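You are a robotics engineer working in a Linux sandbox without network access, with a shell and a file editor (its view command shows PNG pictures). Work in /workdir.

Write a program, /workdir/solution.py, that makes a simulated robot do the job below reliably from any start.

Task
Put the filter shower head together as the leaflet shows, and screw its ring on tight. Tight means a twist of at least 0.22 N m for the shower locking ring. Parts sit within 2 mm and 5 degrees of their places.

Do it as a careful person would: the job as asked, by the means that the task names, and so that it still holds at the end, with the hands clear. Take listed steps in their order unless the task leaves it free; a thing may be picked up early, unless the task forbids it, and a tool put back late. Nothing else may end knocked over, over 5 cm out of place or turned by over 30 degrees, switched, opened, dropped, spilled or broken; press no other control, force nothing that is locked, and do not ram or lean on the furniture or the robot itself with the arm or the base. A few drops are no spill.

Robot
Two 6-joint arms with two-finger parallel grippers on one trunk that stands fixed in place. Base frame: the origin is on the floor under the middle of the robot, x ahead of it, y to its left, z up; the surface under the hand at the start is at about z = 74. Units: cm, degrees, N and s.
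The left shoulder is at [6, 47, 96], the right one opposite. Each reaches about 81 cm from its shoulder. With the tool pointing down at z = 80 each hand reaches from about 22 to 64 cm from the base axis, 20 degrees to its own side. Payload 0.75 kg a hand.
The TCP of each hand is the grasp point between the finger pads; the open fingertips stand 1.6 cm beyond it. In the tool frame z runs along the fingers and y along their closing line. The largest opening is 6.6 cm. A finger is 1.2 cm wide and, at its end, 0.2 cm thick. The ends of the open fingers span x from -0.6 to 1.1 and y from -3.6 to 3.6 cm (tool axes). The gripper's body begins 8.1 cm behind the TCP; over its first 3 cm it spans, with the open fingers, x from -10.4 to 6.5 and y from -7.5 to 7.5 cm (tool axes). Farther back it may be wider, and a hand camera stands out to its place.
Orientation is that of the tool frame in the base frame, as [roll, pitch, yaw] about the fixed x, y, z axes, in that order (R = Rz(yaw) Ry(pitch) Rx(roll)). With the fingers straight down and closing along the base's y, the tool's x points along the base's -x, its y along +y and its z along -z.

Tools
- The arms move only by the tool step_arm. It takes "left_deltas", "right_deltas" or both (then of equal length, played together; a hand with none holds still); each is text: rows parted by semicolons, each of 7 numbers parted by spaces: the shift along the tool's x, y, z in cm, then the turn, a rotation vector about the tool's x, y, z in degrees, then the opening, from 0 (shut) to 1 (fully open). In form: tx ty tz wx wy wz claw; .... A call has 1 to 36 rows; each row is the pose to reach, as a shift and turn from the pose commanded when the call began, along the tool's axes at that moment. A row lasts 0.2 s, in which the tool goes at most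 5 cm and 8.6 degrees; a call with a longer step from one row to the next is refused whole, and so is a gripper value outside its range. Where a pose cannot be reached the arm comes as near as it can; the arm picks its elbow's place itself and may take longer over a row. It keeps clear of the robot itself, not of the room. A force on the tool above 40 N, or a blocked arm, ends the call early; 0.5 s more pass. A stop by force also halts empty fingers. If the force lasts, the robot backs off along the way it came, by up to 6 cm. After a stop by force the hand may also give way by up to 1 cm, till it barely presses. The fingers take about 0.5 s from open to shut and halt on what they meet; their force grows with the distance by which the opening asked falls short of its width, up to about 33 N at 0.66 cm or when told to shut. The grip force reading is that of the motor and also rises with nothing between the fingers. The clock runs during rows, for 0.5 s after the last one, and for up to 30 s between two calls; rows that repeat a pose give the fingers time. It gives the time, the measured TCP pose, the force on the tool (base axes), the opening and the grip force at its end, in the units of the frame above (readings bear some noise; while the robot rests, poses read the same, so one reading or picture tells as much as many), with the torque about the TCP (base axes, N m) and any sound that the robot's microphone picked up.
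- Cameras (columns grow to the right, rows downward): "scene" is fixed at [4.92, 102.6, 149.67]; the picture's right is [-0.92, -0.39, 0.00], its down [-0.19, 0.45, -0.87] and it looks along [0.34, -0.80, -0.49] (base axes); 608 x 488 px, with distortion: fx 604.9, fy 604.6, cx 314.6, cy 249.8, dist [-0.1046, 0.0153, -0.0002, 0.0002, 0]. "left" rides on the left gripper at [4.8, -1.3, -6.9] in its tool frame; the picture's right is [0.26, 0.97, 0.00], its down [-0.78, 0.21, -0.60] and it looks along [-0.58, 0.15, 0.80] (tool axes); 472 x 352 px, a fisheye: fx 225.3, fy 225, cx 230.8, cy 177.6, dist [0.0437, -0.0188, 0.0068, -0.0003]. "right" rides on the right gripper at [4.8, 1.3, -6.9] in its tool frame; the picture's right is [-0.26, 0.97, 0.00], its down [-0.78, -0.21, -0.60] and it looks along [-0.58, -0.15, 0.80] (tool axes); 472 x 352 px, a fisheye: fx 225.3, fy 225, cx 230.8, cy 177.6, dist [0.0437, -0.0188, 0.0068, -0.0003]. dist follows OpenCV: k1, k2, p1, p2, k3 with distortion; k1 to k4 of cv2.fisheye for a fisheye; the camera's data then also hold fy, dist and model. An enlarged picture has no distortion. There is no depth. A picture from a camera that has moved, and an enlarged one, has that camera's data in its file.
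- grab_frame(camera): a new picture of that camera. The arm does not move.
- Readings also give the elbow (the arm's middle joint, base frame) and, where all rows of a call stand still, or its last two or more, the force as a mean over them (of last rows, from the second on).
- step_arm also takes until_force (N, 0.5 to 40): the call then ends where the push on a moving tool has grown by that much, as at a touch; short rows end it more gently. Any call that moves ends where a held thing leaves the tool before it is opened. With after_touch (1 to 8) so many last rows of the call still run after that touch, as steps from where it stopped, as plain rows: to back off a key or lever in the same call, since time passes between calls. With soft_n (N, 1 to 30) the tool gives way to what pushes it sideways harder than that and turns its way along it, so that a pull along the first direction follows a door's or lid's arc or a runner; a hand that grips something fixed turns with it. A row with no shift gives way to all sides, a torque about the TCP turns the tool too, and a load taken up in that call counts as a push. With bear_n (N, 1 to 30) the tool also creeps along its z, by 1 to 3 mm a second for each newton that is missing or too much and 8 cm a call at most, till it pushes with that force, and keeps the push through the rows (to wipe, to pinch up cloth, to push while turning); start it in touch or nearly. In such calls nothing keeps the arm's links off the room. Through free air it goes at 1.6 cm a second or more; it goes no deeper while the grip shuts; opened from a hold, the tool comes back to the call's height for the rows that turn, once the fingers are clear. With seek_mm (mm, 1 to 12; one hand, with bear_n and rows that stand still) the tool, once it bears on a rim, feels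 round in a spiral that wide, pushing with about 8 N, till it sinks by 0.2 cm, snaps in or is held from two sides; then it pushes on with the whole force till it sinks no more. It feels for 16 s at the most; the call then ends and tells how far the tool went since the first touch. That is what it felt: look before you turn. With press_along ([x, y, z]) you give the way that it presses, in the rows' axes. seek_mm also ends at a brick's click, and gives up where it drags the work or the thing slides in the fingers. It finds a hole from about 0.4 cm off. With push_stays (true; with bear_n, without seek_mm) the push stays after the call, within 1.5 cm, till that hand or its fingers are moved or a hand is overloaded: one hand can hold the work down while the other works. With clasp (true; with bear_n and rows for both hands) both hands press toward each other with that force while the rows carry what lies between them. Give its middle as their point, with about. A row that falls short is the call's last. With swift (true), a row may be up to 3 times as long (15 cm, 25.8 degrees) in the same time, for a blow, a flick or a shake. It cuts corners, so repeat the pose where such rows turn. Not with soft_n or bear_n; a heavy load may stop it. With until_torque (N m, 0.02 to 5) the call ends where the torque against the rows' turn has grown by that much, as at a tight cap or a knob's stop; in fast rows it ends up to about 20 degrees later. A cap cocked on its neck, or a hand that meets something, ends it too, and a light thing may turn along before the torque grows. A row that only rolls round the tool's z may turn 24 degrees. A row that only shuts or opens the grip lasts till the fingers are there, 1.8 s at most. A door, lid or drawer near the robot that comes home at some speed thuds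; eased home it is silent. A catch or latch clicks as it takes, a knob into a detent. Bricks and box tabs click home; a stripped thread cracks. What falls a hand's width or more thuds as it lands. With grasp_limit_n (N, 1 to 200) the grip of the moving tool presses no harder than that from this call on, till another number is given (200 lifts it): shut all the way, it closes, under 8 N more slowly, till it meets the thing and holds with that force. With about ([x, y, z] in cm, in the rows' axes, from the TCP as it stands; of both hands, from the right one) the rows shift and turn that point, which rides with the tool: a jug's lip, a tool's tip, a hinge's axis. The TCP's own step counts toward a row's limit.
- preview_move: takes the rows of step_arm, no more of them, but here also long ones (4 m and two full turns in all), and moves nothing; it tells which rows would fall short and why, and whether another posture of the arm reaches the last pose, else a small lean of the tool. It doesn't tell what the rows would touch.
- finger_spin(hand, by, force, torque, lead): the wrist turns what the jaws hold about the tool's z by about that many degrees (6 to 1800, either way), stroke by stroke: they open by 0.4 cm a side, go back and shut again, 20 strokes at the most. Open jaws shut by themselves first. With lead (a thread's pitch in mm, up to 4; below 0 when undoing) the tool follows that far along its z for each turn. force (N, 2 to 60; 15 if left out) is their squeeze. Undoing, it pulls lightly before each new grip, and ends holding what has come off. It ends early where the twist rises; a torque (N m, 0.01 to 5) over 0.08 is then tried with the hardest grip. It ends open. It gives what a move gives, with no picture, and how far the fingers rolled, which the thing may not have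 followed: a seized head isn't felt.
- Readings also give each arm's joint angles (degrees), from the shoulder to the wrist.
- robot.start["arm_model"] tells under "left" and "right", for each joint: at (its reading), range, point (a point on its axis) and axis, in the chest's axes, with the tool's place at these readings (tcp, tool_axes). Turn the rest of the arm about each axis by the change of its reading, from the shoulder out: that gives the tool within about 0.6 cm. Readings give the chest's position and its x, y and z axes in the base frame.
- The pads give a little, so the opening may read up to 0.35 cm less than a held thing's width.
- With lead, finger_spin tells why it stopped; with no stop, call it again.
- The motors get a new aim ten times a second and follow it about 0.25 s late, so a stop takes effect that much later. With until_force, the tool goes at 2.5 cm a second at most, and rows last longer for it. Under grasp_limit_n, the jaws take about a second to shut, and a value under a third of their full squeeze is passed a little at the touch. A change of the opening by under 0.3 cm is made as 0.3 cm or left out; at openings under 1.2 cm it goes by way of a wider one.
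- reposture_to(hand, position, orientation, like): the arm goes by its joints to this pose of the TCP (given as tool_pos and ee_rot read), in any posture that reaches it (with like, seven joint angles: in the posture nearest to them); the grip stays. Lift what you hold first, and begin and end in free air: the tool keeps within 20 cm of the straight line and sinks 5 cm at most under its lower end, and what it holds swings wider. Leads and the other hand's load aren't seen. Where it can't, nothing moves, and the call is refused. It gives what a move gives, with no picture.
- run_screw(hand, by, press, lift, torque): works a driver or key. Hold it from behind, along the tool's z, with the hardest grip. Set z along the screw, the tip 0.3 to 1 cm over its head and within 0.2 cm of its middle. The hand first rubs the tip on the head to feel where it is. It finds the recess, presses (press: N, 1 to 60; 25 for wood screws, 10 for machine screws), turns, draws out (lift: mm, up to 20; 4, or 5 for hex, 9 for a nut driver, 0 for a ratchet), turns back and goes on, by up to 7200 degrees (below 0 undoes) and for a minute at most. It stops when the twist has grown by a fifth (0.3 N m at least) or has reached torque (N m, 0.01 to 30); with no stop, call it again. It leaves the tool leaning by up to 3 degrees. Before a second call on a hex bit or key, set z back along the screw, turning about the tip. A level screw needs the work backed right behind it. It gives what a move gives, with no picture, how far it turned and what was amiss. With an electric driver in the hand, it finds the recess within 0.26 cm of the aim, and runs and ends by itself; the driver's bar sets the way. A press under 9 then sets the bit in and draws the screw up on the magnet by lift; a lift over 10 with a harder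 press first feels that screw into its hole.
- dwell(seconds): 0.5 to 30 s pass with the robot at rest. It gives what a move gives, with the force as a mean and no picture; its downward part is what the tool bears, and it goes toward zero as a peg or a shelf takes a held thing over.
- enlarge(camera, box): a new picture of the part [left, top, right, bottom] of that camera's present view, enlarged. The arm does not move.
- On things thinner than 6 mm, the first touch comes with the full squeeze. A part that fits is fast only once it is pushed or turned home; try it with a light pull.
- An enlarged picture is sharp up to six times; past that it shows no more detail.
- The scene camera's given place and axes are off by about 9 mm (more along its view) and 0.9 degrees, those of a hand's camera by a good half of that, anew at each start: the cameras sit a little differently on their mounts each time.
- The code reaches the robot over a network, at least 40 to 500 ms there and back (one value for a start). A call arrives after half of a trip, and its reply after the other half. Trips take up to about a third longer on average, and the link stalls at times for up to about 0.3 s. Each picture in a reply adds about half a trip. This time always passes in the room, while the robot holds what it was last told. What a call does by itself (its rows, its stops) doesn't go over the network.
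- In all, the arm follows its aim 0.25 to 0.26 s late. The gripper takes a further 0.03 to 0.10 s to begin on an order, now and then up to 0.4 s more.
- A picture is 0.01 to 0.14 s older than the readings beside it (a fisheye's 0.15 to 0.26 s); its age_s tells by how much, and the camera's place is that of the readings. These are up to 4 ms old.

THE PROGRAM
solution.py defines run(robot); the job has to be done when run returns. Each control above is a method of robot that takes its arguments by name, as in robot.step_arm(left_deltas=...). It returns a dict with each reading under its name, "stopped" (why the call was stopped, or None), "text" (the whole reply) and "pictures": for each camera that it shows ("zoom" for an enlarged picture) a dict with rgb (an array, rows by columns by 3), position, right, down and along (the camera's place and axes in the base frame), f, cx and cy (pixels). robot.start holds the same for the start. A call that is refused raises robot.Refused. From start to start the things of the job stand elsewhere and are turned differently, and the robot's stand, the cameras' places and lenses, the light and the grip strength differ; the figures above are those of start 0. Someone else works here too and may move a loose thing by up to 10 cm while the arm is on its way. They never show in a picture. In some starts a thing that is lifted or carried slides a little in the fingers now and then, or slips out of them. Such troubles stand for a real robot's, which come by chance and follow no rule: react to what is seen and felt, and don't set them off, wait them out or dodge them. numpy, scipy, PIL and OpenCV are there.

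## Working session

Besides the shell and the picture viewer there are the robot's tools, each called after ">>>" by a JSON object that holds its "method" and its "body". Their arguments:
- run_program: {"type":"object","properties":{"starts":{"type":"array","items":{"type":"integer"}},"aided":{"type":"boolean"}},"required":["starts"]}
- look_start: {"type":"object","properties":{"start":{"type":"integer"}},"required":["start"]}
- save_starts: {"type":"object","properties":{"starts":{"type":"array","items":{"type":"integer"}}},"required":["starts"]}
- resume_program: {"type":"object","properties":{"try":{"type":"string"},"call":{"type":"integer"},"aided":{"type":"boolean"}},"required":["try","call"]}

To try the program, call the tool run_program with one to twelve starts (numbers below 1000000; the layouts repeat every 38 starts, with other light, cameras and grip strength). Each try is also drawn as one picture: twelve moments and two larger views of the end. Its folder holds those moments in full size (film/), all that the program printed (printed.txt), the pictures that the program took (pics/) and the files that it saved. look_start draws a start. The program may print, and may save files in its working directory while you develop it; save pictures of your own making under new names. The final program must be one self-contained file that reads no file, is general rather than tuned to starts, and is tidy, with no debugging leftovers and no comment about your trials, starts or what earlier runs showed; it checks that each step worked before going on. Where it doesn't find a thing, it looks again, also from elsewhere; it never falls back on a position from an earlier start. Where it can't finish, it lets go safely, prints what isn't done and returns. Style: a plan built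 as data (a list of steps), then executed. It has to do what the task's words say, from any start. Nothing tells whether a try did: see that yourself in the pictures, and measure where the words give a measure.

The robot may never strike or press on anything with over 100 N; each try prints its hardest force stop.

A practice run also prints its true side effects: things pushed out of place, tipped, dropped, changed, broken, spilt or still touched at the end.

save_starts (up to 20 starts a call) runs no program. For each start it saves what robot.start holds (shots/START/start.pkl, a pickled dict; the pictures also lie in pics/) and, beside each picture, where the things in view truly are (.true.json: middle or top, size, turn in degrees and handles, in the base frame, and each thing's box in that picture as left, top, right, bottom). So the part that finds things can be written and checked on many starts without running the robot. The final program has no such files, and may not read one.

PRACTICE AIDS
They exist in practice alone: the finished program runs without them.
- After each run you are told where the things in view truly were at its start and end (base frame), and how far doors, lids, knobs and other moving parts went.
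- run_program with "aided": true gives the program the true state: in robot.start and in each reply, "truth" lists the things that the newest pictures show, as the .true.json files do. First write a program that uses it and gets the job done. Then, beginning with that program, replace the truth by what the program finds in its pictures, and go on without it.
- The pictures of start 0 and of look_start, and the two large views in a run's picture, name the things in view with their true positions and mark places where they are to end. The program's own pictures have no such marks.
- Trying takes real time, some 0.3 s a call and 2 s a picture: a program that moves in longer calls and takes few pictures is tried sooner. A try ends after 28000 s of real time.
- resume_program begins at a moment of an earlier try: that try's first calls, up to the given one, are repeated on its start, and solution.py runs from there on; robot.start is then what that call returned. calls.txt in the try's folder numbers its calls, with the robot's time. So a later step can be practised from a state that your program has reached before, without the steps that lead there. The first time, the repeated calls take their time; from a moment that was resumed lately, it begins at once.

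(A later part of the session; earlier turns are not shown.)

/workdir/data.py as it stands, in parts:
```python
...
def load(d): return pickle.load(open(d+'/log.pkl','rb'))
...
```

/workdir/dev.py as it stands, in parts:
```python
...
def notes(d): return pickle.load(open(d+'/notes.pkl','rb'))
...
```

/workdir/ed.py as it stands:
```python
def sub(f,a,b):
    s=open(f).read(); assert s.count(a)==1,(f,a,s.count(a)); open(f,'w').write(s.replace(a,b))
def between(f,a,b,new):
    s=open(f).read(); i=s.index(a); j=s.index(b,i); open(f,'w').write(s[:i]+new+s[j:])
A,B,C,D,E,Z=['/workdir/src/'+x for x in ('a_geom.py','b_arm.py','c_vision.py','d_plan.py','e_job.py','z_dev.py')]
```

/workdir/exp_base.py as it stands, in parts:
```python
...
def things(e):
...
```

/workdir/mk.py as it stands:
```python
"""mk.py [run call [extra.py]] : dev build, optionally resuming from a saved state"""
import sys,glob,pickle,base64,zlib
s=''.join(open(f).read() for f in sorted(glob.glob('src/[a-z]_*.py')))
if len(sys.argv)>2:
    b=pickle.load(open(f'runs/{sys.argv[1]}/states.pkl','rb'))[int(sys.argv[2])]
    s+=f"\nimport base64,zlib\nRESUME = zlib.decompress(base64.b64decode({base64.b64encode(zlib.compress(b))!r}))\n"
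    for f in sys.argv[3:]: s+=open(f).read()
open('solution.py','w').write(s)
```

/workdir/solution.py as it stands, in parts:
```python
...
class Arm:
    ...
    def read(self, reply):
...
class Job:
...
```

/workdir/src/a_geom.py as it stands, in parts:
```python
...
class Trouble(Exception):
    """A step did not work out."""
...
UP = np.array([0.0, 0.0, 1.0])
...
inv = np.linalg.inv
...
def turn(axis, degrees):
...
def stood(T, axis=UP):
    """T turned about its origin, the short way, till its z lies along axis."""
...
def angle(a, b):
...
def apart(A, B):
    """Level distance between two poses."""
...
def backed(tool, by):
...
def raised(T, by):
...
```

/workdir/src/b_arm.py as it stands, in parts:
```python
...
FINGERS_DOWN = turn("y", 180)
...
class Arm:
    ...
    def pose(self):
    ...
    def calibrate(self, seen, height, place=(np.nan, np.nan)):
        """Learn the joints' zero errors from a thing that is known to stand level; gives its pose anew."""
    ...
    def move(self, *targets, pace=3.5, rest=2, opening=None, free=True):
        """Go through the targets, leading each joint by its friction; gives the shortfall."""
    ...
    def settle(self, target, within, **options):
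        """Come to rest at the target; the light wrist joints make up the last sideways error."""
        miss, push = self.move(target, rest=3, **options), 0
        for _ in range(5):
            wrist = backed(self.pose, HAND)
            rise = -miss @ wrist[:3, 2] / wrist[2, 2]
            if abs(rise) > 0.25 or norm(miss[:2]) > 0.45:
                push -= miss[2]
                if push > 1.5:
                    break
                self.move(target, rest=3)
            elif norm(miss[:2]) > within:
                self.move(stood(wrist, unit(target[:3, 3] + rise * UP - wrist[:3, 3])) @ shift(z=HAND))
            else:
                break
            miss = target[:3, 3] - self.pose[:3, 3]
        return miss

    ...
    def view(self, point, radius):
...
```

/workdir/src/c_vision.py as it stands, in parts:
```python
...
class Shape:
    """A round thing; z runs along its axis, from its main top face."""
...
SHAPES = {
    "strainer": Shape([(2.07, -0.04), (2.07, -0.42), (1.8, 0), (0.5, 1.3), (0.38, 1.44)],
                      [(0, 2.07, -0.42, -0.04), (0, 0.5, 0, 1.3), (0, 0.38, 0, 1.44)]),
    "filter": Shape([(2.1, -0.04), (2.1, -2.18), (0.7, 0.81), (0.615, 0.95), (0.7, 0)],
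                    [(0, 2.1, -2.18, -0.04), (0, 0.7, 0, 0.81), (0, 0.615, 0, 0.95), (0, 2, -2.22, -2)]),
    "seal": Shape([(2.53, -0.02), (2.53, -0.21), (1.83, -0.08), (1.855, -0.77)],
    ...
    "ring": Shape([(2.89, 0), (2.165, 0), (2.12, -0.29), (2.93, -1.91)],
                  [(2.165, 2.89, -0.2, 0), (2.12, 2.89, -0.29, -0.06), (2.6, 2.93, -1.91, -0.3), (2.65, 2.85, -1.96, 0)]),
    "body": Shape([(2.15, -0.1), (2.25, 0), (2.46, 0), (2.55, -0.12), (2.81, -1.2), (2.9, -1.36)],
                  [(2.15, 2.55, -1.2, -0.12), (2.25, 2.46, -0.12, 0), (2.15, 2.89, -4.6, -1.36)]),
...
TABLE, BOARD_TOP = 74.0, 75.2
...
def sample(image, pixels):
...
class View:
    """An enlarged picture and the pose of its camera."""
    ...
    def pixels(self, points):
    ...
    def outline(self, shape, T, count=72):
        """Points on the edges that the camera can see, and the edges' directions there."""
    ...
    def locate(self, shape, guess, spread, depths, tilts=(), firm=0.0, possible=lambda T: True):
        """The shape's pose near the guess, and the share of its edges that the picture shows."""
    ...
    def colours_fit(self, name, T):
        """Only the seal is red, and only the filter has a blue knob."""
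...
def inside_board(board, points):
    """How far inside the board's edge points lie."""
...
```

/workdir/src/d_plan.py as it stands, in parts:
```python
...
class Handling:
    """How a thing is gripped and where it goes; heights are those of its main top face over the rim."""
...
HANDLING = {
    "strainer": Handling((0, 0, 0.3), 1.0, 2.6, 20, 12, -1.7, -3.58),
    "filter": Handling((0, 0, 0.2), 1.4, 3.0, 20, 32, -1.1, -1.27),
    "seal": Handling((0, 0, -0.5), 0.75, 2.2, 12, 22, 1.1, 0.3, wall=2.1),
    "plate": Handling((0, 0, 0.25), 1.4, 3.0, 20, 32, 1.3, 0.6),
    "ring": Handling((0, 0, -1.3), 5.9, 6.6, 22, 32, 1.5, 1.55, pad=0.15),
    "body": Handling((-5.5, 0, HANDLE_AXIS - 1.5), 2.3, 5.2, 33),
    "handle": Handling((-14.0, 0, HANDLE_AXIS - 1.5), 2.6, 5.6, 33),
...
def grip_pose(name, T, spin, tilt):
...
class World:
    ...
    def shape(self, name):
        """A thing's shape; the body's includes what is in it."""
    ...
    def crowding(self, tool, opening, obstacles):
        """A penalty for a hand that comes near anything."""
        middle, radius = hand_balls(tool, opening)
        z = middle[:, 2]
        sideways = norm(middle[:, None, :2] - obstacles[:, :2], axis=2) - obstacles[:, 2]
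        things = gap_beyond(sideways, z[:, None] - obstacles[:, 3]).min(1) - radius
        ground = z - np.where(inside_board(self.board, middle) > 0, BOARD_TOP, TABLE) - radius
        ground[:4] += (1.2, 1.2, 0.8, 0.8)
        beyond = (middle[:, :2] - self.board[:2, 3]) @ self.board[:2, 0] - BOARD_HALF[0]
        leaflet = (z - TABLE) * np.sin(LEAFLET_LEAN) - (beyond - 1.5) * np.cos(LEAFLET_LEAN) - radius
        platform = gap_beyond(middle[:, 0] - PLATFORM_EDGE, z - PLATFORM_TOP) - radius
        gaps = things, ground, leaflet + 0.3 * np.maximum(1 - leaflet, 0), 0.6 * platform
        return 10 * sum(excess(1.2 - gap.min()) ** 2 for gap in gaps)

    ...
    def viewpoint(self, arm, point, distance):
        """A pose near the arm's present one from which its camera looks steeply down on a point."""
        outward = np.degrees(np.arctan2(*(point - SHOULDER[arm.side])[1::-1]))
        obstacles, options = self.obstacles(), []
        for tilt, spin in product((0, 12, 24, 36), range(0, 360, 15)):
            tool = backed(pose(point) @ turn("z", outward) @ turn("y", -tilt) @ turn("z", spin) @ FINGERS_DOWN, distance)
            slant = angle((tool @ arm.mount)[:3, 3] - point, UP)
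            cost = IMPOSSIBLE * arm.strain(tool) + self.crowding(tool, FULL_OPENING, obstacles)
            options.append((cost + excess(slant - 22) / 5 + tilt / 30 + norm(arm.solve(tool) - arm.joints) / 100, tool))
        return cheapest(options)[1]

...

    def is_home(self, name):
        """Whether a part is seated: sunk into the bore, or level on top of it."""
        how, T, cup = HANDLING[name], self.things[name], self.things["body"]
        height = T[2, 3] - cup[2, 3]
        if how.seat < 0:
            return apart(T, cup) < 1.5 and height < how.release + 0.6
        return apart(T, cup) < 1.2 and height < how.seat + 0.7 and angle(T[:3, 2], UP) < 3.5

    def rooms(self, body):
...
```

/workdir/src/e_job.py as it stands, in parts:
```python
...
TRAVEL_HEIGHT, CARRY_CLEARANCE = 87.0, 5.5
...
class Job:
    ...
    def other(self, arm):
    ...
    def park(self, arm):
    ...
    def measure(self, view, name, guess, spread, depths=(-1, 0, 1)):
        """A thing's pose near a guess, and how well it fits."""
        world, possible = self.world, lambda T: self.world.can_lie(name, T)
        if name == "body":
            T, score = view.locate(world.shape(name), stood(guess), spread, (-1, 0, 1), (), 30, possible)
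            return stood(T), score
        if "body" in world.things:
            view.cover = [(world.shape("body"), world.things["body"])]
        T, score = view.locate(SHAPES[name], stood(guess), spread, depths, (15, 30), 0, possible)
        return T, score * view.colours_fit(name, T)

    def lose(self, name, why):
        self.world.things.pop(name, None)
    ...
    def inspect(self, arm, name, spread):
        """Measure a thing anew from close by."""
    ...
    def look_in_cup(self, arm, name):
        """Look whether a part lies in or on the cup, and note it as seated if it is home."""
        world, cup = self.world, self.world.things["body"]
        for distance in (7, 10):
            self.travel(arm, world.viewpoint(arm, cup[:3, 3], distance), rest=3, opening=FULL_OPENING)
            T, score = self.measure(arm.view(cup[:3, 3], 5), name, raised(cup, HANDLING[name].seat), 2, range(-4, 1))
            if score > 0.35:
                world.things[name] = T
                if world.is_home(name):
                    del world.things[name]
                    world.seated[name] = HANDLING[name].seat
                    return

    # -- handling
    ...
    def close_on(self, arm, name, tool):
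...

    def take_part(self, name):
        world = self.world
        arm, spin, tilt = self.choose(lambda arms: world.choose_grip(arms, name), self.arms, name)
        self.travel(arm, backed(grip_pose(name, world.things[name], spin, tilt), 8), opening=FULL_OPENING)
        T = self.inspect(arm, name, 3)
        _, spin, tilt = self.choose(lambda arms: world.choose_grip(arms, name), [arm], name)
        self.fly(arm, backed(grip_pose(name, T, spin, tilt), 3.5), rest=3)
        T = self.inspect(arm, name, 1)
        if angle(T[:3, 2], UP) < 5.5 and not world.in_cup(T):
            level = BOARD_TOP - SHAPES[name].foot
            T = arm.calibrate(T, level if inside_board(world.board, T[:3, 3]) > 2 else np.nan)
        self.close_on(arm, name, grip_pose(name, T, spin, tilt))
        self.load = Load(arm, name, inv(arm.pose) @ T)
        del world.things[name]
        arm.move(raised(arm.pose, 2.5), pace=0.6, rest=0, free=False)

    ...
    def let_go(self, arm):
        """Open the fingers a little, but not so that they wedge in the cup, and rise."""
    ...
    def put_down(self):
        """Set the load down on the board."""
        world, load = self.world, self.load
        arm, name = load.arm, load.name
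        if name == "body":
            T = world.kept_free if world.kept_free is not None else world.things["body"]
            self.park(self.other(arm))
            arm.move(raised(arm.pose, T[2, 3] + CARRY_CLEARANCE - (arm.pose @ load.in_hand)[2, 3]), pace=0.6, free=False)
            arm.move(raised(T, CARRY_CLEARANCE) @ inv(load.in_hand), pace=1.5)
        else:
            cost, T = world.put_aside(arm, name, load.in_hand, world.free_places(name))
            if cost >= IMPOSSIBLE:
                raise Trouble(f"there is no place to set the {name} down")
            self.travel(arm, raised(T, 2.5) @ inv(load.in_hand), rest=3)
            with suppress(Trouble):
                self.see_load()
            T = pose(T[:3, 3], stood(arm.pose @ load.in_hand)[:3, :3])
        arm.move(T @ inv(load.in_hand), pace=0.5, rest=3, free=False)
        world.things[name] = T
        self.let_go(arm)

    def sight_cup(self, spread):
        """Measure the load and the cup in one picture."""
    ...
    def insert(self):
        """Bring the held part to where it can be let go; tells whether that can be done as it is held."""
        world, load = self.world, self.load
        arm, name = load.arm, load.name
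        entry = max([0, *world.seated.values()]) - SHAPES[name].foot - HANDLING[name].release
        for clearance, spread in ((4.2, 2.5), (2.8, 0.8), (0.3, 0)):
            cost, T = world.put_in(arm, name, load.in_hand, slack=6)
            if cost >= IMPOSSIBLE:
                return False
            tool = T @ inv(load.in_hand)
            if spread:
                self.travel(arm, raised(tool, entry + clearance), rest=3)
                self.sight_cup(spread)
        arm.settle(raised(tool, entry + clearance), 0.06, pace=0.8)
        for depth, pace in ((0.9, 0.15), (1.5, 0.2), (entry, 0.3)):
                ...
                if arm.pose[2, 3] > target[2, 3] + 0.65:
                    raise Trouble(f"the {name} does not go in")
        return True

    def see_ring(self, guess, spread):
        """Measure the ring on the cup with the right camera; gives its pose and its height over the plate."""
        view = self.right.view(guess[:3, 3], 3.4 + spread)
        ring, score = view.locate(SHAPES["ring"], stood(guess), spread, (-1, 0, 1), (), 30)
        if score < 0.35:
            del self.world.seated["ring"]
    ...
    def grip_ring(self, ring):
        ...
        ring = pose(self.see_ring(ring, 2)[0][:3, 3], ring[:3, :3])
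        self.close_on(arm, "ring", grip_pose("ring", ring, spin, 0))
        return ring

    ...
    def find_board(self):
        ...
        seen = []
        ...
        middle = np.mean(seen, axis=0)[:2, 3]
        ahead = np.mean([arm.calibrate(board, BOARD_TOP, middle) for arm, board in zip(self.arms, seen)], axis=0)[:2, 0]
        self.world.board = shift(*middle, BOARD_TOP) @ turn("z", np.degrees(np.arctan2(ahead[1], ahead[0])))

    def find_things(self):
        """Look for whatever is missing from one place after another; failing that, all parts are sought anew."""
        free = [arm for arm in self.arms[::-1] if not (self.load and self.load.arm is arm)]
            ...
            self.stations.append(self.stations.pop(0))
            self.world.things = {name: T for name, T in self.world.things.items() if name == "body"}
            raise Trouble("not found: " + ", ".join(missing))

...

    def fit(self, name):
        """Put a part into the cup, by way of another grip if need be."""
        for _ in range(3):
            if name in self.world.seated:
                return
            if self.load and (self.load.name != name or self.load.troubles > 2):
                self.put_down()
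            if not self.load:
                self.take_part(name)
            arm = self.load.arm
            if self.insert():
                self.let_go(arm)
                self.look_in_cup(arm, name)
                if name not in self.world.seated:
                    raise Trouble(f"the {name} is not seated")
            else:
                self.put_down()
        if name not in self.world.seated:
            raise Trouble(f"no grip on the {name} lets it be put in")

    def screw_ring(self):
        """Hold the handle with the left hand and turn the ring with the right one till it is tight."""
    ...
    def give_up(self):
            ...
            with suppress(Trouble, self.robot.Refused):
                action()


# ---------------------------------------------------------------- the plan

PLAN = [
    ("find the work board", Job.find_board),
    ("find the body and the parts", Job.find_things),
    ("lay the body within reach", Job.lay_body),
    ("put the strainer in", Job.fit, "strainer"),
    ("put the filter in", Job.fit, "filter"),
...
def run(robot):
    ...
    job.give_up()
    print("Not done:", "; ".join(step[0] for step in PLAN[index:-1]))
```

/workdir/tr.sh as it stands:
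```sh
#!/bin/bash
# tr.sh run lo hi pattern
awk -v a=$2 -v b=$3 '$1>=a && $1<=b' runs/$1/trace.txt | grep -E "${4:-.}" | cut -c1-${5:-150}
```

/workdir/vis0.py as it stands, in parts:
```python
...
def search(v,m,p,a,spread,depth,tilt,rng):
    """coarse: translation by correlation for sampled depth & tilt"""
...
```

View /workdir/pics/m.png

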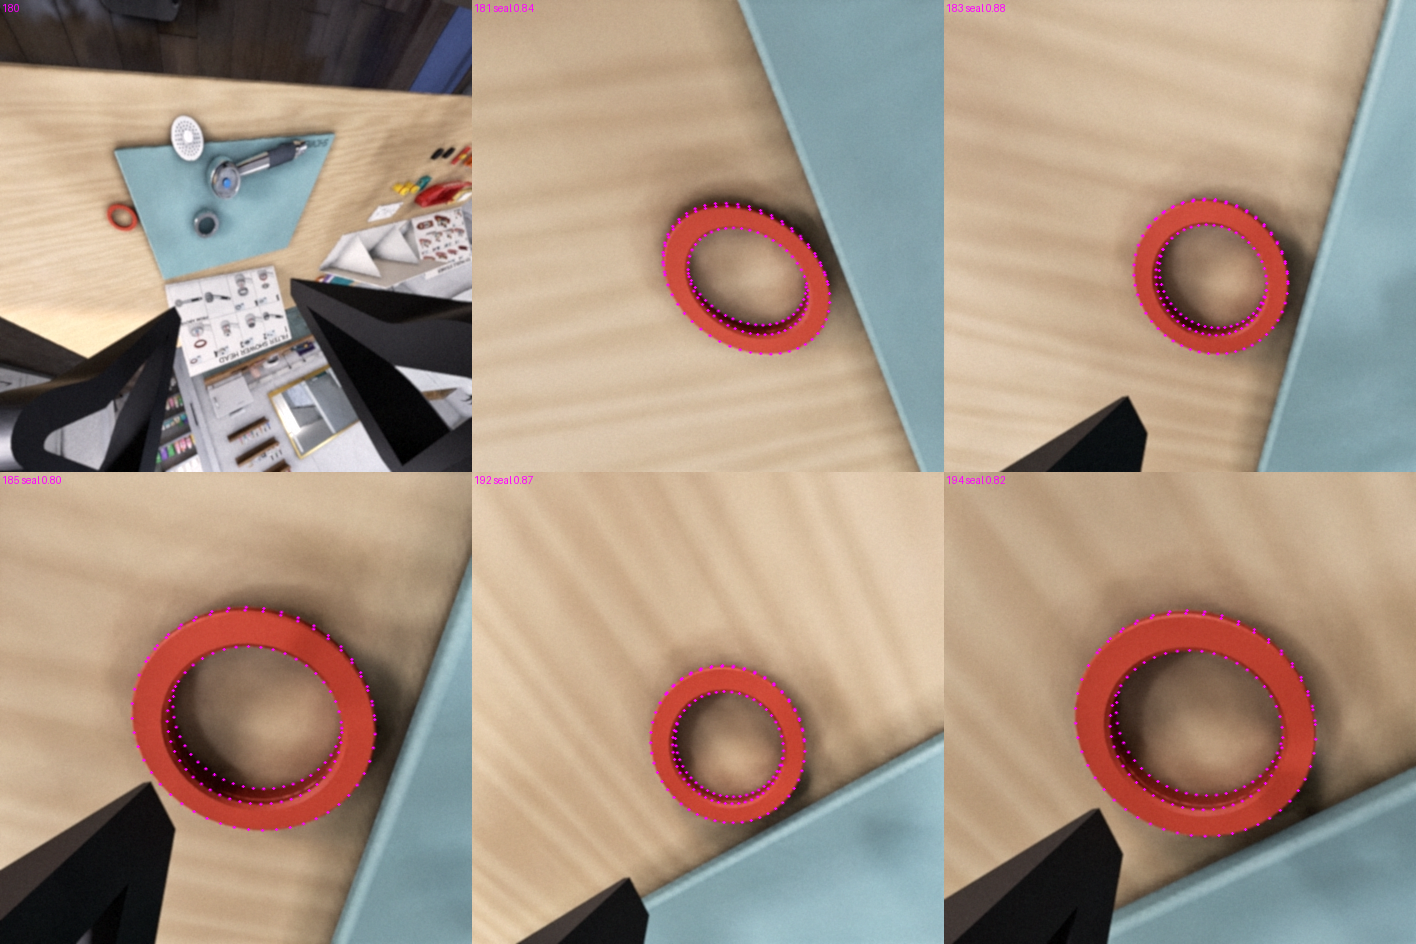

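```bash
cd /workdir && ./tr.sh 025_start48 256 298 "fit|choose|FOUND|SEAT" 150;  ./tr.sh 025_start40 285 333 "fit|choose|FOUND|SEAT" 150; python3 shw.py runs/025_start48 284 296
```

```text
260  428.8    fit ring 0.09 [42.91 41.84 76.79] [ 0.7 -0.2] moved [ 0.55 -0.5   0.83]
263  434.3    fit ring 0.05 [42.23 44.87 75.69] [ 1.1 -1.7] moved [-1.4   2.73 -0.27]
264  434.3    fit ring 0.08 [34.85 27.34 76.03] [-15.1 -16.4] moved [-1.97 -0.96  0.05]
265  434.3    fit ring 0.05 [41.   38.13 77.73] [ 0.6 -1.4] moved [2.15 2.03 1.77]
266  434.3    fit ring 0.0 [ 17.05 -28.55  77.96] [0. 0.] moved [-2.43 -1.55  2.  ]
267  434.3    fit ring 0.0 [ 16.31 -36.43  78.09] [0. 0.] moved [-2.42 -1.38  2.13]
270  439.3    fit ring 0.17 [ 19.13 -30.27  74.93] [20.6 19.9] moved [ 0.69  0.81 -1.03]
273  442.4    fit ring 0.11 [55.9  37.12 77.24] [29.8 -0.4] moved [-0.53 -3.52  1.28]
274  442.4    fit ring 0.1 [51.41 42.35 74.92] [-0.5 -2.5] moved [-0.99 -0.05 -1.04]
275  442.4    fit ring 0.18 [19.27 33.79 76.33] [ 19.3 -23.9] moved [1.32 0.95 0.37]
276  442.4    fit ring 0.06 [41.21 28.27 77.14] [-0.4 -1.9] moved [ 1.12 -0.55  1.18]
277  442.4    fit ring 0.07 [ 58.41 -17.92  75.26] [23.2 19.5] moved [-0.03  2.55 -0.7 ]
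278  442.4    fit ring 0.04 [ 35.1  -22.32  74.93] [ 2.1 -0.5] moved [ 0.55  1.17 -1.03]
281  448.4    fit ring 0.02 [ 37.69 -22.02  77.08] [ -8.9 -11.1] moved [0.92 0.73 1.12]
282  448.4    fit ring 0.16 [59.86 -9.7  75.81] [31.5 -0.8] moved [-2.84  0.47 -0.15]
283  448.4    fit ring 0.22 [42.7  28.35 75.45] [-0.3 32. ] moved [ 1.4  -1.76 -0.51]
286  452.7    fit ring 0.0 [32.65 -5.23 78.94] [0. 0.] moved [-1.03 -0.58  1.78]
287  452.7    fit ring 0.1 [49.21 38.92 75.98] [18.8 17.2] moved [-0.41 -0.7   0.02]
288  452.7    fit ring 0.11 [34.99 27.03 76.92] [  1.6 -16.6] moved [-1.48 -0.19  0.52]
291  456.5    fit ring 0.58 [35.1   3.19 77.26] [ 4.3 -5.1] moved [-0.46 -0.89  0.1 ]
291  456.5 choose ring left (210, 30)
294  464.4    fit ring 0.38 [30.97  5.97 77.3 ] [-27.8  -2.3] moved [-4.13  2.78  0.04]
294  464.4 choose ring left (120, 10)
296  470.3    fit ring 0.1 [30.77  5.19 76.87] [ 2.1 -2.7] moved [-0.2  -0.78 -0.43]
289  462.6    fit ring 0.06 [38.94 25.35 77.69] [-0.9  0.9] moved [ 0.85 -0.39  1.73]
290  462.6    fit ring 0.07 [34.31 25.19 77.04] [-19.4 -21.8] moved [1.76 0.96 1.08]
293  468.4    fit ring 0.0 [ 15.82 -31.25  78.04] [0. 0.] moved [-2.41 -1.48  2.08]
294  468.4    fit ring 0.0 [ 15.33 -38.64  78.15] [0. 0.] moved [-2.4  -1.33  2.19]
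295  468.4    fit ring 0.0 [ 16.07 -27.31  77.97] [0. 0.] moved [-2.41 -1.57  2.01]
298  472.4    fit ring 0.08 [ 42.33 -40.03  77.2 ] [-0.2 -2. ] moved [0.24 0.62 1.24]
299  472.4    fit ring 0.09 [ 42.24 -39.31  76.63] [-22.8  10.4] moved [ 1.41 -2.7   0.67]
300  472.4    fit ring 0.19 [ 19.2  -32.05  74.96] [23.2 20.1] moved [ 1.   -1.47 -1.  ]
301  472.4    fit ring 0.13 [ 59.78 -15.73  77.42] [-30.2   3.2] moved [-1.17  0.26  1.46]
304  477.5    fit ring 0.02 [41.39 31.32 76.15] [-0.1  0.4] moved [2.06 2.75 0.19]
305  477.5    fit ring 0.17 [19.45 31.36 76.56] [ 31.8 -16.5] moved [ 1.5  -1.24  0.6 ]
308  481.3    fit ring 0.05 [ 47.24 -34.66  75.03] [-0.3  2.2] moved [ 0.14  0.42 -0.93]
309  481.3    fit ring 0.04 [ 54.6  -42.81  77.15] [-0.7 -0.3] moved [ 0.2  -1.94  1.19]
310  481.3    fit ring 0.15 [ 58.61 -16.13  75.12] [30.1 -0.9] moved [-2.33  0.33 -0.84]
313  485.9    fit ring 0.0 [30.44 -7.74 78.75] [0. 0.] moved [-2.51 -1.86  1.59]
316  488.7    fit ring 0.19 [ 18.81 -33.31  76.04] [10.1  9.1] moved [1.33 0.49 0.08]
317  488.7    fit ring 0.18 [18.17 34.68 74.89] [ 17.3 -30.4] moved [ 0.68  3.81 -1.07]
318  488.7    fit ring 0.23 [ 56.92 -14.34  76.67] [31.1 -0.2] moved [-3.59  1.84  0.71]
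321  492.9    fit ring 0.53 [33.18 -1.75 80.63] [-0.3  1.5] moved [-2.57  4.06  3.47]
321  492.9 choose ring left (300, 0)
324  499.1    fit ring 0.67 [33.17 -1.66 81.12] [-0.1  0.3] moved [-0.    0.1   0.48]
324  499.1 choose ring left (300, 0)
326  501.4    fit ring 0.74 [33.15 -1.62 81.14] [0.  0.1] moved [-0.03  0.03  0.03]
333  511.0    fit ring 0.71 [32.89 -1.09 85.96] [-10.2  15.2] moved [-0.21  0.24 -0.  ]
333  511.0    fit stack 0.19 [34.61 -2.69 81.74] [-0. -0.] moved [ 1.52 -1.18  1.85]
```

View /workdir/pics/m.png

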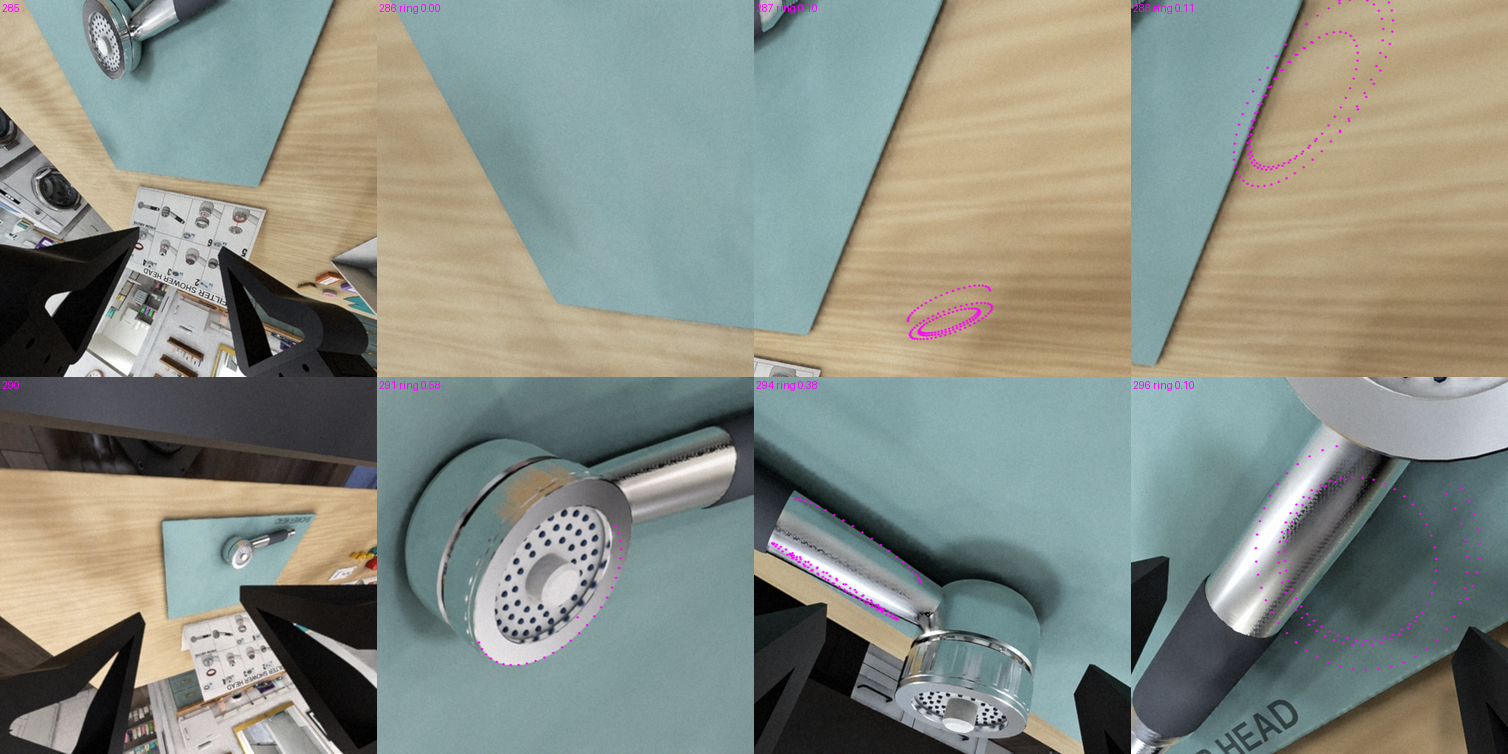

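```bash
cd /workdir && cat > t38.py <<'EOF'
from dev import *
rows=[]
for d in sorted(glob.glob('runs/02[345]_*')):
    st,log=load(d)
    for i,kind,k in notes(d):
        if kind!='fit' or k['q']<0.25: continue
        p=log[k['pic']][2]['pictures']['zoom']
        v=View.__new__(View); v.camera=k['camera']; v.f=p['f']; v.middle=np.array([p['cx'],p['cy']])-.5
        v.free=np.unpackbits(k['free']).reshape(p['rgb'].shape[:2]); v.cover=[(Shape(*c),T) for c,T in k['cover']]
        if k['name']!='stack' and k['name']!='body': v.cover=[c for c in v.cover if c[0].circles!=k['shape'][0]]
        P,_=v.outline(Shape(*k['shape']),k['T'])
        if len(P)==0: continue
        n=int((sample(v.free,v.pixels(P)[None])[0]>0).sum())
        rows.append((n,len(P),d[5:],k['pic'],k['name'],round(k['q'],2),k['T'][:3,3].round(1)))
rows.sort(key=lambda r:r[0])
print(len(rows))
for r in rows[:70]: print(*r)
EOF
python3 t38.py
```

```text
1605
31 31 024_start38 177 stack 0.65 [37.3 -2.5 79.2]
33 197 024_start38 21 plate 0.3 [31.3  2.2 74.4]
36 36 025_start48 387 ring 0.56 [35.6  4.1 76. ]
39 39 025_start48 477 ring 0.65 [35.3  3.5 76.9]
39 39 025_start48 566 ring 0.63 [35.   3.  77.4]
41 41 025_start48 291 ring 0.58 [35.1  3.2 77.3]
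41 41 025_start48 431 ring 0.57 [35.1  3.1 77.2]
42 42 025_start48 607 ring 0.59 [35.1  3.2 77.2]
43 86 024_start51 13 seal 0.56 [32.3 21.7 76.7]
44 44 025_start48 519 ring 0.61 [34.7  2.4 78.1]
45 45 025_start48 341 ring 0.62 [35.   2.9 77.6]
46 212 023_start4 20 seal 0.38 [ 28.3 -18.7  75.8]
50 50 023_start10 126 stack 0.55 [33.5 -2.7 79.6]
50 196 025_start44 232 plate 0.47 [31.9 -7.7 74.5]
51 196 025_start44 14 plate 0.48 [31.8 -8.5 75.1]
52 197 023_start6 12 plate 0.49 [32.  -8.6 75.6]
59 165 025_start57 517 ring 0.31 [40.2  0.7 77.5]
60 175 025_start57 520 ring 0.26 [39.5 -6.  77.6]
61 210 023_start4 12 seal 0.52 [ 29.1 -19.2  76.1]
61 171 025_start57 406 ring 0.31 [40.4  1.4 76.7]
64 64 024_start38 179 stack 0.63 [37.5 -2.5 79.9]
66 189 025_start57 862 ring 0.26 [39.7 -6.8 77. ]
67 171 025_start57 907 ring 0.34 [40.3  0.8 77.3]
68 249 024_start45 15 strainer 0.34 [31.5 -8.2 74.6]
68 190 025_start57 809 ring 0.28 [40.1 -7.4 76.3]
69 177 025_start57 411 ring 0.25 [39.7 -7.8 76. ]
72 72 024_start38 181 stack 0.58 [37.5 -2.5 79.8]
73 217 023_start1 148 ring 0.46 [32.5 10.2 77.1]
73 189 025_start57 912 ring 0.29 [39.8 -6.6 77.3]
74 191 025_start57 745 ring 0.3 [40.2 -7.6 76.1]
76 251 025_start57 34 strainer 0.41 [ 38.7 -22.9  75.7]
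89 432 024_start51 25 body 0.29 [28.3 16.2 79.7]
95 95 025_start40 216 stack 0.79 [32.7 -1.8 79.7]
96 180 024_start51 13 ring 0.78 [32.2 19.8 78.5]
102 216 023_start1 14 ring 0.62 [33.5  1.1 77.3]
103 103 023_start10 131 stack 0.66 [33.4 -2.7 80.1]
104 210 024_start41 125 seal 0.75 [43.5 -6.8 84.7]
104 104 025_start57 255 stack 0.76 [36.2 -0.9 80.1]
105 216 024_start19 12 ring 0.33 [ 31.1 -13.9  76.9]
105 210 024_start41 127 seal 0.77 [42.6 -7.4 83.5]
105 210 024_start41 134 seal 0.77 [42.7 -7.4 81.1]
107 210 023_start4 147 seal 0.82 [32.6 -3.3 84.7]
107 210 023_start4 149 seal 0.83 [32.6 -2.5 83.7]
107 211 023_start4 156 seal 0.83 [32.7 -2.5 81.1]
109 210 024_start38 152 seal 0.83 [37.4 -2.1 83.5]
109 210 024_start56 98 seal 0.78 [32.4  0.3 83.4]
109 109 024_start56 130 stack 0.69 [32.3  0.3 79.9]
110 210 024_start19 111 seal 0.81 [35.5 -1.3 84.3]
110 210 024_start38 150 seal 0.8 [37.2 -2.8 85.2]
110 210 024_start38 156 seal 0.83 [37.4 -2.4 80.7]
110 210 024_start51 138 seal 0.85 [28.6  2.1 84.5]
110 210 024_start51 140 seal 0.85 [29.1  2.5 83.4]
110 210 024_start51 147 seal 0.83 [28.8  2.4 80.9]
110 210 024_start56 104 seal 0.77 [32.4  0.3 81. ]
111 210 023_start6 137 seal 0.83 [37.3 -2.5 81.1]
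111 210 024_start19 113 seal 0.82 [36.3 -1.8 83.8]
111 211 024_start19 120 seal 0.8 [36.3 -1.5 81.6]
111 210 024_start56 96 seal 0.79 [32.2 -0.1 84.6]
111 210 025_start48 101 seal 0.84 [33.7 -2.9 84.7]
111 210 025_start48 103 seal 0.83 [33.1 -2.7 82.8]
111 210 025_start48 110 seal 0.81 [33.1 -2.8 80.3]
111 216 025_start57 10 ring 0.36 [ 31.2 -13.8  76.7]
112 211 023_start6 130 seal 0.83 [37.4 -2.6 83.5]
112 212 024_start19 12 seal 0.89 [ 31.4 -14.1  76.1]
113 211 023_start6 128 seal 0.81 [37.4 -2.3 84.2]
113 208 025_start57 206 seal 0.83 [36.2 -0.7 85.6]
114 236 023_start12 673 strainer 0.31 [34.3 45.7 75.2]
114 210 023_start16 108 seal 0.81 [35.4  1.3 80.8]
114 210 024_start2 86 seal 0.76 [35.5 -1.9 84.4]
114 210 024_start2 88 seal 0.78 [35.2 -1.3 83.3]
```

```bash
cd /workdir && cat > e1.py <<'EOF'
from ed import *
sub(E,'''        T, score = view.locate(SHAPES[name], stood(guess), spread, depths, (15, 30), 0, possible)
        return T, score * view.colours_fit(name, T)
''','''        T, score = view.locate(SHAPES[name], stood(guess), spread, depths, (15, 30), 0, possible)
        unhidden = min(len(view.outline(SHAPES[name], T)[0]) / 90, 1)
        return T, score * unhidden * view.colours_fit(name, T)
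''')
sub(D,'''    def is_home(self, name):
        """Whether a part is seated: sunk into the bore, or level on top of it."""
        how, T, cup = HANDLING[name], self.things[name], self.things["body"]
        height = T[2, 3] - cup[2, 3]
        if how.seat < 0:
            return apart(T, cup) < 1.5 and height < how.release + 0.6
        return apart(T, cup) < 1.2 and height < how.seat + 0.7 and angle(T[:3, 2], UP) < 3.5
''','''    def check_seat(self, name):
        """Note a part as seated if it has sunk into the bore or lies level on top of it; tells whether it has."""
        how, T, cup = HANDLING[name], self.things[name], self.things["body"]
        height = T[2, 3] - cup[2, 3]
        if how.seat < 0:
            home = apart(T, cup) < 1.5 and height < how.release + 0.6
        else:
            home = apart(T, cup) < 1.2 and height < how.seat + 0.7 and angle(T[:3, 2], UP) < 3.5
        if home:
            del self.things[name]
            self.seated[name] = how.seat
        return home
''')
sub(E,'''                if world.is_home(name):
                    del world.things[name]
                    world.seated[name] = HANDLING[name].seat
                    return
''','''                if world.check_seat(name):
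                    return
''')
sub(E,'''    def take_part(self, name):
        world = self.world
''','''    def take_part(self, name):
        """Pick a part up, unless a close look shows that it is seated after all."""
        world = self.world
''')
sub(E,'''        T = self.inspect(arm, name, 1)
''','''        T = self.inspect(arm, name, 1)
        if world.check_seat(name):
            return
''')
between(E,'    def fit(self, name):','    def screw_ring(self):','''    def fit(self, name):
        """Put a part into the cup, by way of another grip if need be."""
        grips = 0
        while name not in self.world.seated:
            load = self.load
            if not load:
                grips += 1
                if grips > 3:
                    raise Trouble(f"no grip on the {name} lets it be put in")
                self.take_part(name)
            elif load.name == name and load.troubles < 4 and self.insert():
                self.let_go(load.arm)
                self.look_in_cup(load.arm, name)
                if name not in self.world.seated:
                    raise Trouble(f"the {name} is not seated")
            else:
                self.put_down()

''')
sub(E,'''                    raise Trouble(f"the {name} does not go in")
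        return True
''','''                    raise Trouble(f"the {name} does not go in")
        if name == "ring":
            self.sight_cup(0.5)
            ring = inv(world.things["body"]) @ arm.pose @ load.in_hand
            if ring[2, 3] > HANDLING[name].seat + 0.3 or angle(ring[:3, 2], UP) > 3:
                raise Trouble("the ring has caught on the way down")
        return True
''')
sub(E,'''            self.world.things = {name: T for name, T in self.world.things.items() if name == "body"}
''','''            self.world.things.clear()
''')
sub(E,'failing that, all parts are sought anew.','failing that, all is sought anew.')
sub(D,'''    "ring": Handling((0, 0, -1.3), 5.9, 6.6, 22, 32, 1.5, 1.55, pad=0.15),
''','''    "ring": Handling((0, 0, -1.3), 5.9, 6.6, 33, 32, 1.5, 1.55, pad=0.15),
    "seated ring": Handling((0, 0, -1.3), 5.9, 6.6, 22, pad=0.15),
''')
sub(E,'''        self.close_on(arm, "ring", grip_pose("ring", ring, spin, 0))''','''        self.close_on(arm, "seated ring", grip_pose("ring", ring, spin, 0))''')
sub(D,'np.where(inside_board(self.board, middle) > 0, BOARD_TOP, TABLE)','np.where(inside_board(self.board, middle) > -radius, BOARD_TOP, TABLE)')
sub(B,'''                if push > 1.5:''','''                if push > 1.5 or miss[2] < -0.8:''')
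EOF
python3 e1.py; grep -n "is_home" src/*.py *.py | head; grep -h "move" runs/02[345]*/trace.txt | grep -v "\] \[" | python3 -c "
import sys,re,numpy as np
Z=[]
for l in sys.stdin:
    m=re.search(r'move (.) \[(.*?)\] miss \[(.*?)\]',l)
    p=np.array(m.group(2).split(),float); d=np.array(m.group(3).split(),float)
    if p[2]<83: Z.append(d[2])
Z=np.array(Z); print(len(Z),np.sort(Z)[:25])"
```

```text
e1.py:8:sub(D,'''    def is_home(self, name):
e1.py:28:sub(E,'''                if world.is_home(name):
solution.py:873:    def is_home(self, name):
solution.py:1049:                if world.is_home(name):
1068 [-1.95 -1.77 -0.97 -0.97 -0.83 -0.82 -0.79 -0.74 -0.69 -0.67 -0.66 -0.62
 -0.6  -0.6  -0.59 -0.59 -0.58 -0.58 -0.57 -0.56 -0.54 -0.52 -0.52 -0.52
 -0.5 ]
```

```bash
cd /workdir && cat > e2.py <<'EOF'
from ed import *
sub(E,'''            T = world.kept_free if world.kept_free is not None else world.things["body"]
            self.park(self.other(arm))
            arm.move(raised(arm.pose, T[2, 3] + CARRY_CLEARANCE - (arm.pose @ load.in_hand)[2, 3]), pace=0.6, free=False)
''','''            T = world.kept_free
            self.park(self.other(arm))
            lift = T[2, 3] + CARRY_CLEARANCE - (arm.pose @ load.in_hand)[2, 3]
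            arm.move(raised(arm.pose, lift), pace=0.6, free=False)
''')
sub(E,'''                action()

''','''                action()

    def left_undone(self):
        loose = [f"the {name} is not in place" for name in SHAPES if name not in ("body", *self.world.seated)]
        return loose + ["the hands may not be clear" if self.tight else "the ring is not tight"]

''')
sub(E,'''    print("Not done:", "; ".join(step[0] for step in PLAN[index:-1]))''','''    print("Not done:", "; ".join(job.left_undone()))
''')
sub(C,'''                  [(2.165, 2.89, -0.2, 0), (2.12, 2.89, -0.29, -0.06), (2.6, 2.93, -1.91, -0.3), (2.65, 2.85, -1.96, 0)]),''',
'''                  [(2.165, 2.89, -0.2, 0), (2.12, 2.89, -0.29, -0.06), (2.6, 2.93, -1.91, -0.3),
                   (2.65, 2.85, -1.96, 0)]),''')
sub(D,'''            tool = backed(pose(point) @ turn("z", outward) @ turn("y", -tilt) @ turn("z", spin) @ FINGERS_DOWN, distance)
''','''            axes = turn("z", outward) @ turn("y", -tilt) @ turn("z", spin) @ FINGERS_DOWN
            tool = backed(pose(point) @ axes, distance)
''')
sub(E,'''        ahead = np.mean([arm.calibrate(board, BOARD_TOP, middle) for arm, board in zip(self.arms, seen)], axis=0)[:2, 0]
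''','''        seen = [arm.calibrate(board, BOARD_TOP, middle) for arm, board in zip(self.arms, seen)]
        ahead = np.mean(seen, axis=0)[:2, 0]
''')
EOF
python3 e2.py; cat src/[a-y]_*.py | awk 'length>120{print FILENAME": "NR": "length}'; cat src/[a-y]_*.py > /tmp/s.py; python3 -m pyflakes /tmp/s.py 2>&1 | head; tail -30 /tmp/s.py
python3 - <<'EOF'
import glob,json,pickle,numpy as np
for d in sorted(glob.glob('/workdir/shots/*'),key=lambda s:int(s.split('/')[-1])):
    st=pickle.load(open(d+'/start.pkl','rb')); th={}
    for f in glob.glob(d+'/pics/*.true.json'):
        for t in json.load(open(f))['things']: th[t['name'].split()[-1]]=t
    print(d.split('/')[-1],st['chest position'],th['board']['centre'],th['board']['yaw'],th['body']['centre'],th['body']['yaw'])
EOF
```

```text
python3.13: No module named pyflakes
    ("find the body and the parts", Job.find_things),
    ("lay the body within reach", Job.lay_body),
    ("put the strainer in", Job.fit, "strainer"),
    ("put the filter in", Job.fit, "filter"),
    ("put the seal in", Job.fit, "seal"),
    ("put the spray plate on", Job.fit, "plate"),
    ("put the locking ring on", Job.fit, "ring"),
    ("screw the ring tight", Job.screw_ring),
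    ("take the hands clear", Job.clear_hands),
]
TRIES = 8


def run(robot):
    job = Job(robot)
    failures = [0] * len(PLAN)
    while max(failures) < TRIES:
        index = 0
        try:
            if any(failures):
                job.recover()
            for index, (_, action, *arguments) in enumerate(PLAN):
                action(job, *arguments)
            return
        except (Trouble, robot.Refused) as trouble:
            failures[index] += 1
            print(f"Could not {PLAN[index][0]}: {trouble}")
    job.give_up()
    print("Not done:", "; ".join(job.left_undone()))

0 [0.0, 0.02, 96.0] [45.7, 6.5, 74.6] -88.0 [43.3, 13.3, 77.5] -63.0
1 [-0.02, 0.01, 96.01] [39.8, 8.9, 74.6] -88.0 [37.4, 15.7, 77.5] -63.0
2 [0.01, 0.01, 95.99] [41.2, -4.7, 74.6] -89.0 [35.4, 5.7, 77.5] -89.0
3 [-0.02, -0.01, 95.99] [51.9, 0.2, 74.6] -91.0 [49.9, 7.2, 77.5] -66.0
4 [0.0, -0.0, 96.01] [40.5, -3.0, 74.6] -90.0 [33.0, 6.8, 77.5] 52.0
5 [0.01, -0.01, 96.02] [39.8, 7.5, 74.6] -86.0 [35.7, 18.5, 77.5] -84.0
6 [0.01, -0.01, 96.0] [46.0, 2.4, 74.6] -89.0 [39.1, 9.9, 77.5] -15.0
7 [-0.01, -0.01, 95.99] [46.0, 10.7, 74.6] -91.0 [43.9, 17.6, 77.5] -66.0
8 [0.0, 0.01, 96.02] [40.4, 14.4, 74.6] -88.0 [38.0, 21.2, 77.5] -63.0
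9 [0.0, 0.0, 96.0] [43.8, 12.3, 74.6] -91.0 [40.7, 14.0, 77.5] 5.0
10 [-0.01, 0.01, 96.01] [40.3, 3.2, 74.6] -89.0 [35.9, 7.4, 77.5] 2.0
11 [-0.0, -0.0, 96.02] [35.2, 5.0, 74.6] -92.0 [32.8, 14.5, 77.5] -100.0
12 [-0.0, 0.03, 95.99] [39.6, 2.4, 74.6] -86.0 [41.4, 6.9, 77.5] 3.0
13 [0.01, -0.01, 96.01] [36.1, -0.1, 74.6] -94.0 [31.7, 8.6, 77.5] 115.0
14 [-0.0, 0.02, 96.0] [50.4, 3.6, 74.6] -89.0 [48.0, 10.4, 77.5] -64.0
15 [-0.01, -0.0, 95.99] [45.0, 3.5, 74.6] -86.0 [42.3, 10.2, 77.5] -61.0
16 [0.01, 0.0, 96.0] [45.5, 0.8, 74.6] -90.0 [43.2, 7.7, 77.5] -65.0
17 [-0.01, 0.0, 96.0] [33.9, 4.8, 74.6] -88.0 [31.5, 11.6, 77.5] -63.0
18 [-0.0, -0.01, 95.99] [41.4, -2.7, 74.6] -90.0 [38.5, 1.4, 77.5] 16.0
19 [-0.0, -0.01, 96.0] [45.0, 0.7, 74.6] -87.0 [42.4, 7.4, 77.5] -62.0
```

```bash
cd /workdir && cat > xs7.py <<'EOF'

done = []
def once(k, n=1):
    if done.count(k) >= n: return False
    done.append(k); return True
_run2 = run
def run(robot):
    sc, sr = Job.sight_cup, Job.see_ring
    x = [t for t in robot.start['truth'] if 'board' in t['name']][0]['centre'][0]
    def sight_cup(job, spread):
        sc(job, spread)
        if job.load.name == 'ring' and spread == 0.8 and once('off', 2):
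            d = job.load.arm.pose[:3, 0] * (-0.2 if done.count('off') == 1 else 0.28); d[2] = 0
            job.world.things['body'] = pose(d) @ job.world.things['body']
    def see_ring(job, guess, spread):
        if x < 45 and job.world.seated['ring'] < 1.35 and once('ring'):
            del job.world.seated['ring']; raise Trouble('injected ring loss')
        return sr(job, guess, spread)
    Job.sight_cup, Job.see_ring = sight_cup, see_ring
    _run2(robot)
EOF
python3 mk.py && cat xs7.py >> solution.py && python3 -c "exec(open('solution.py').read())"
```

```text
(no output)
```

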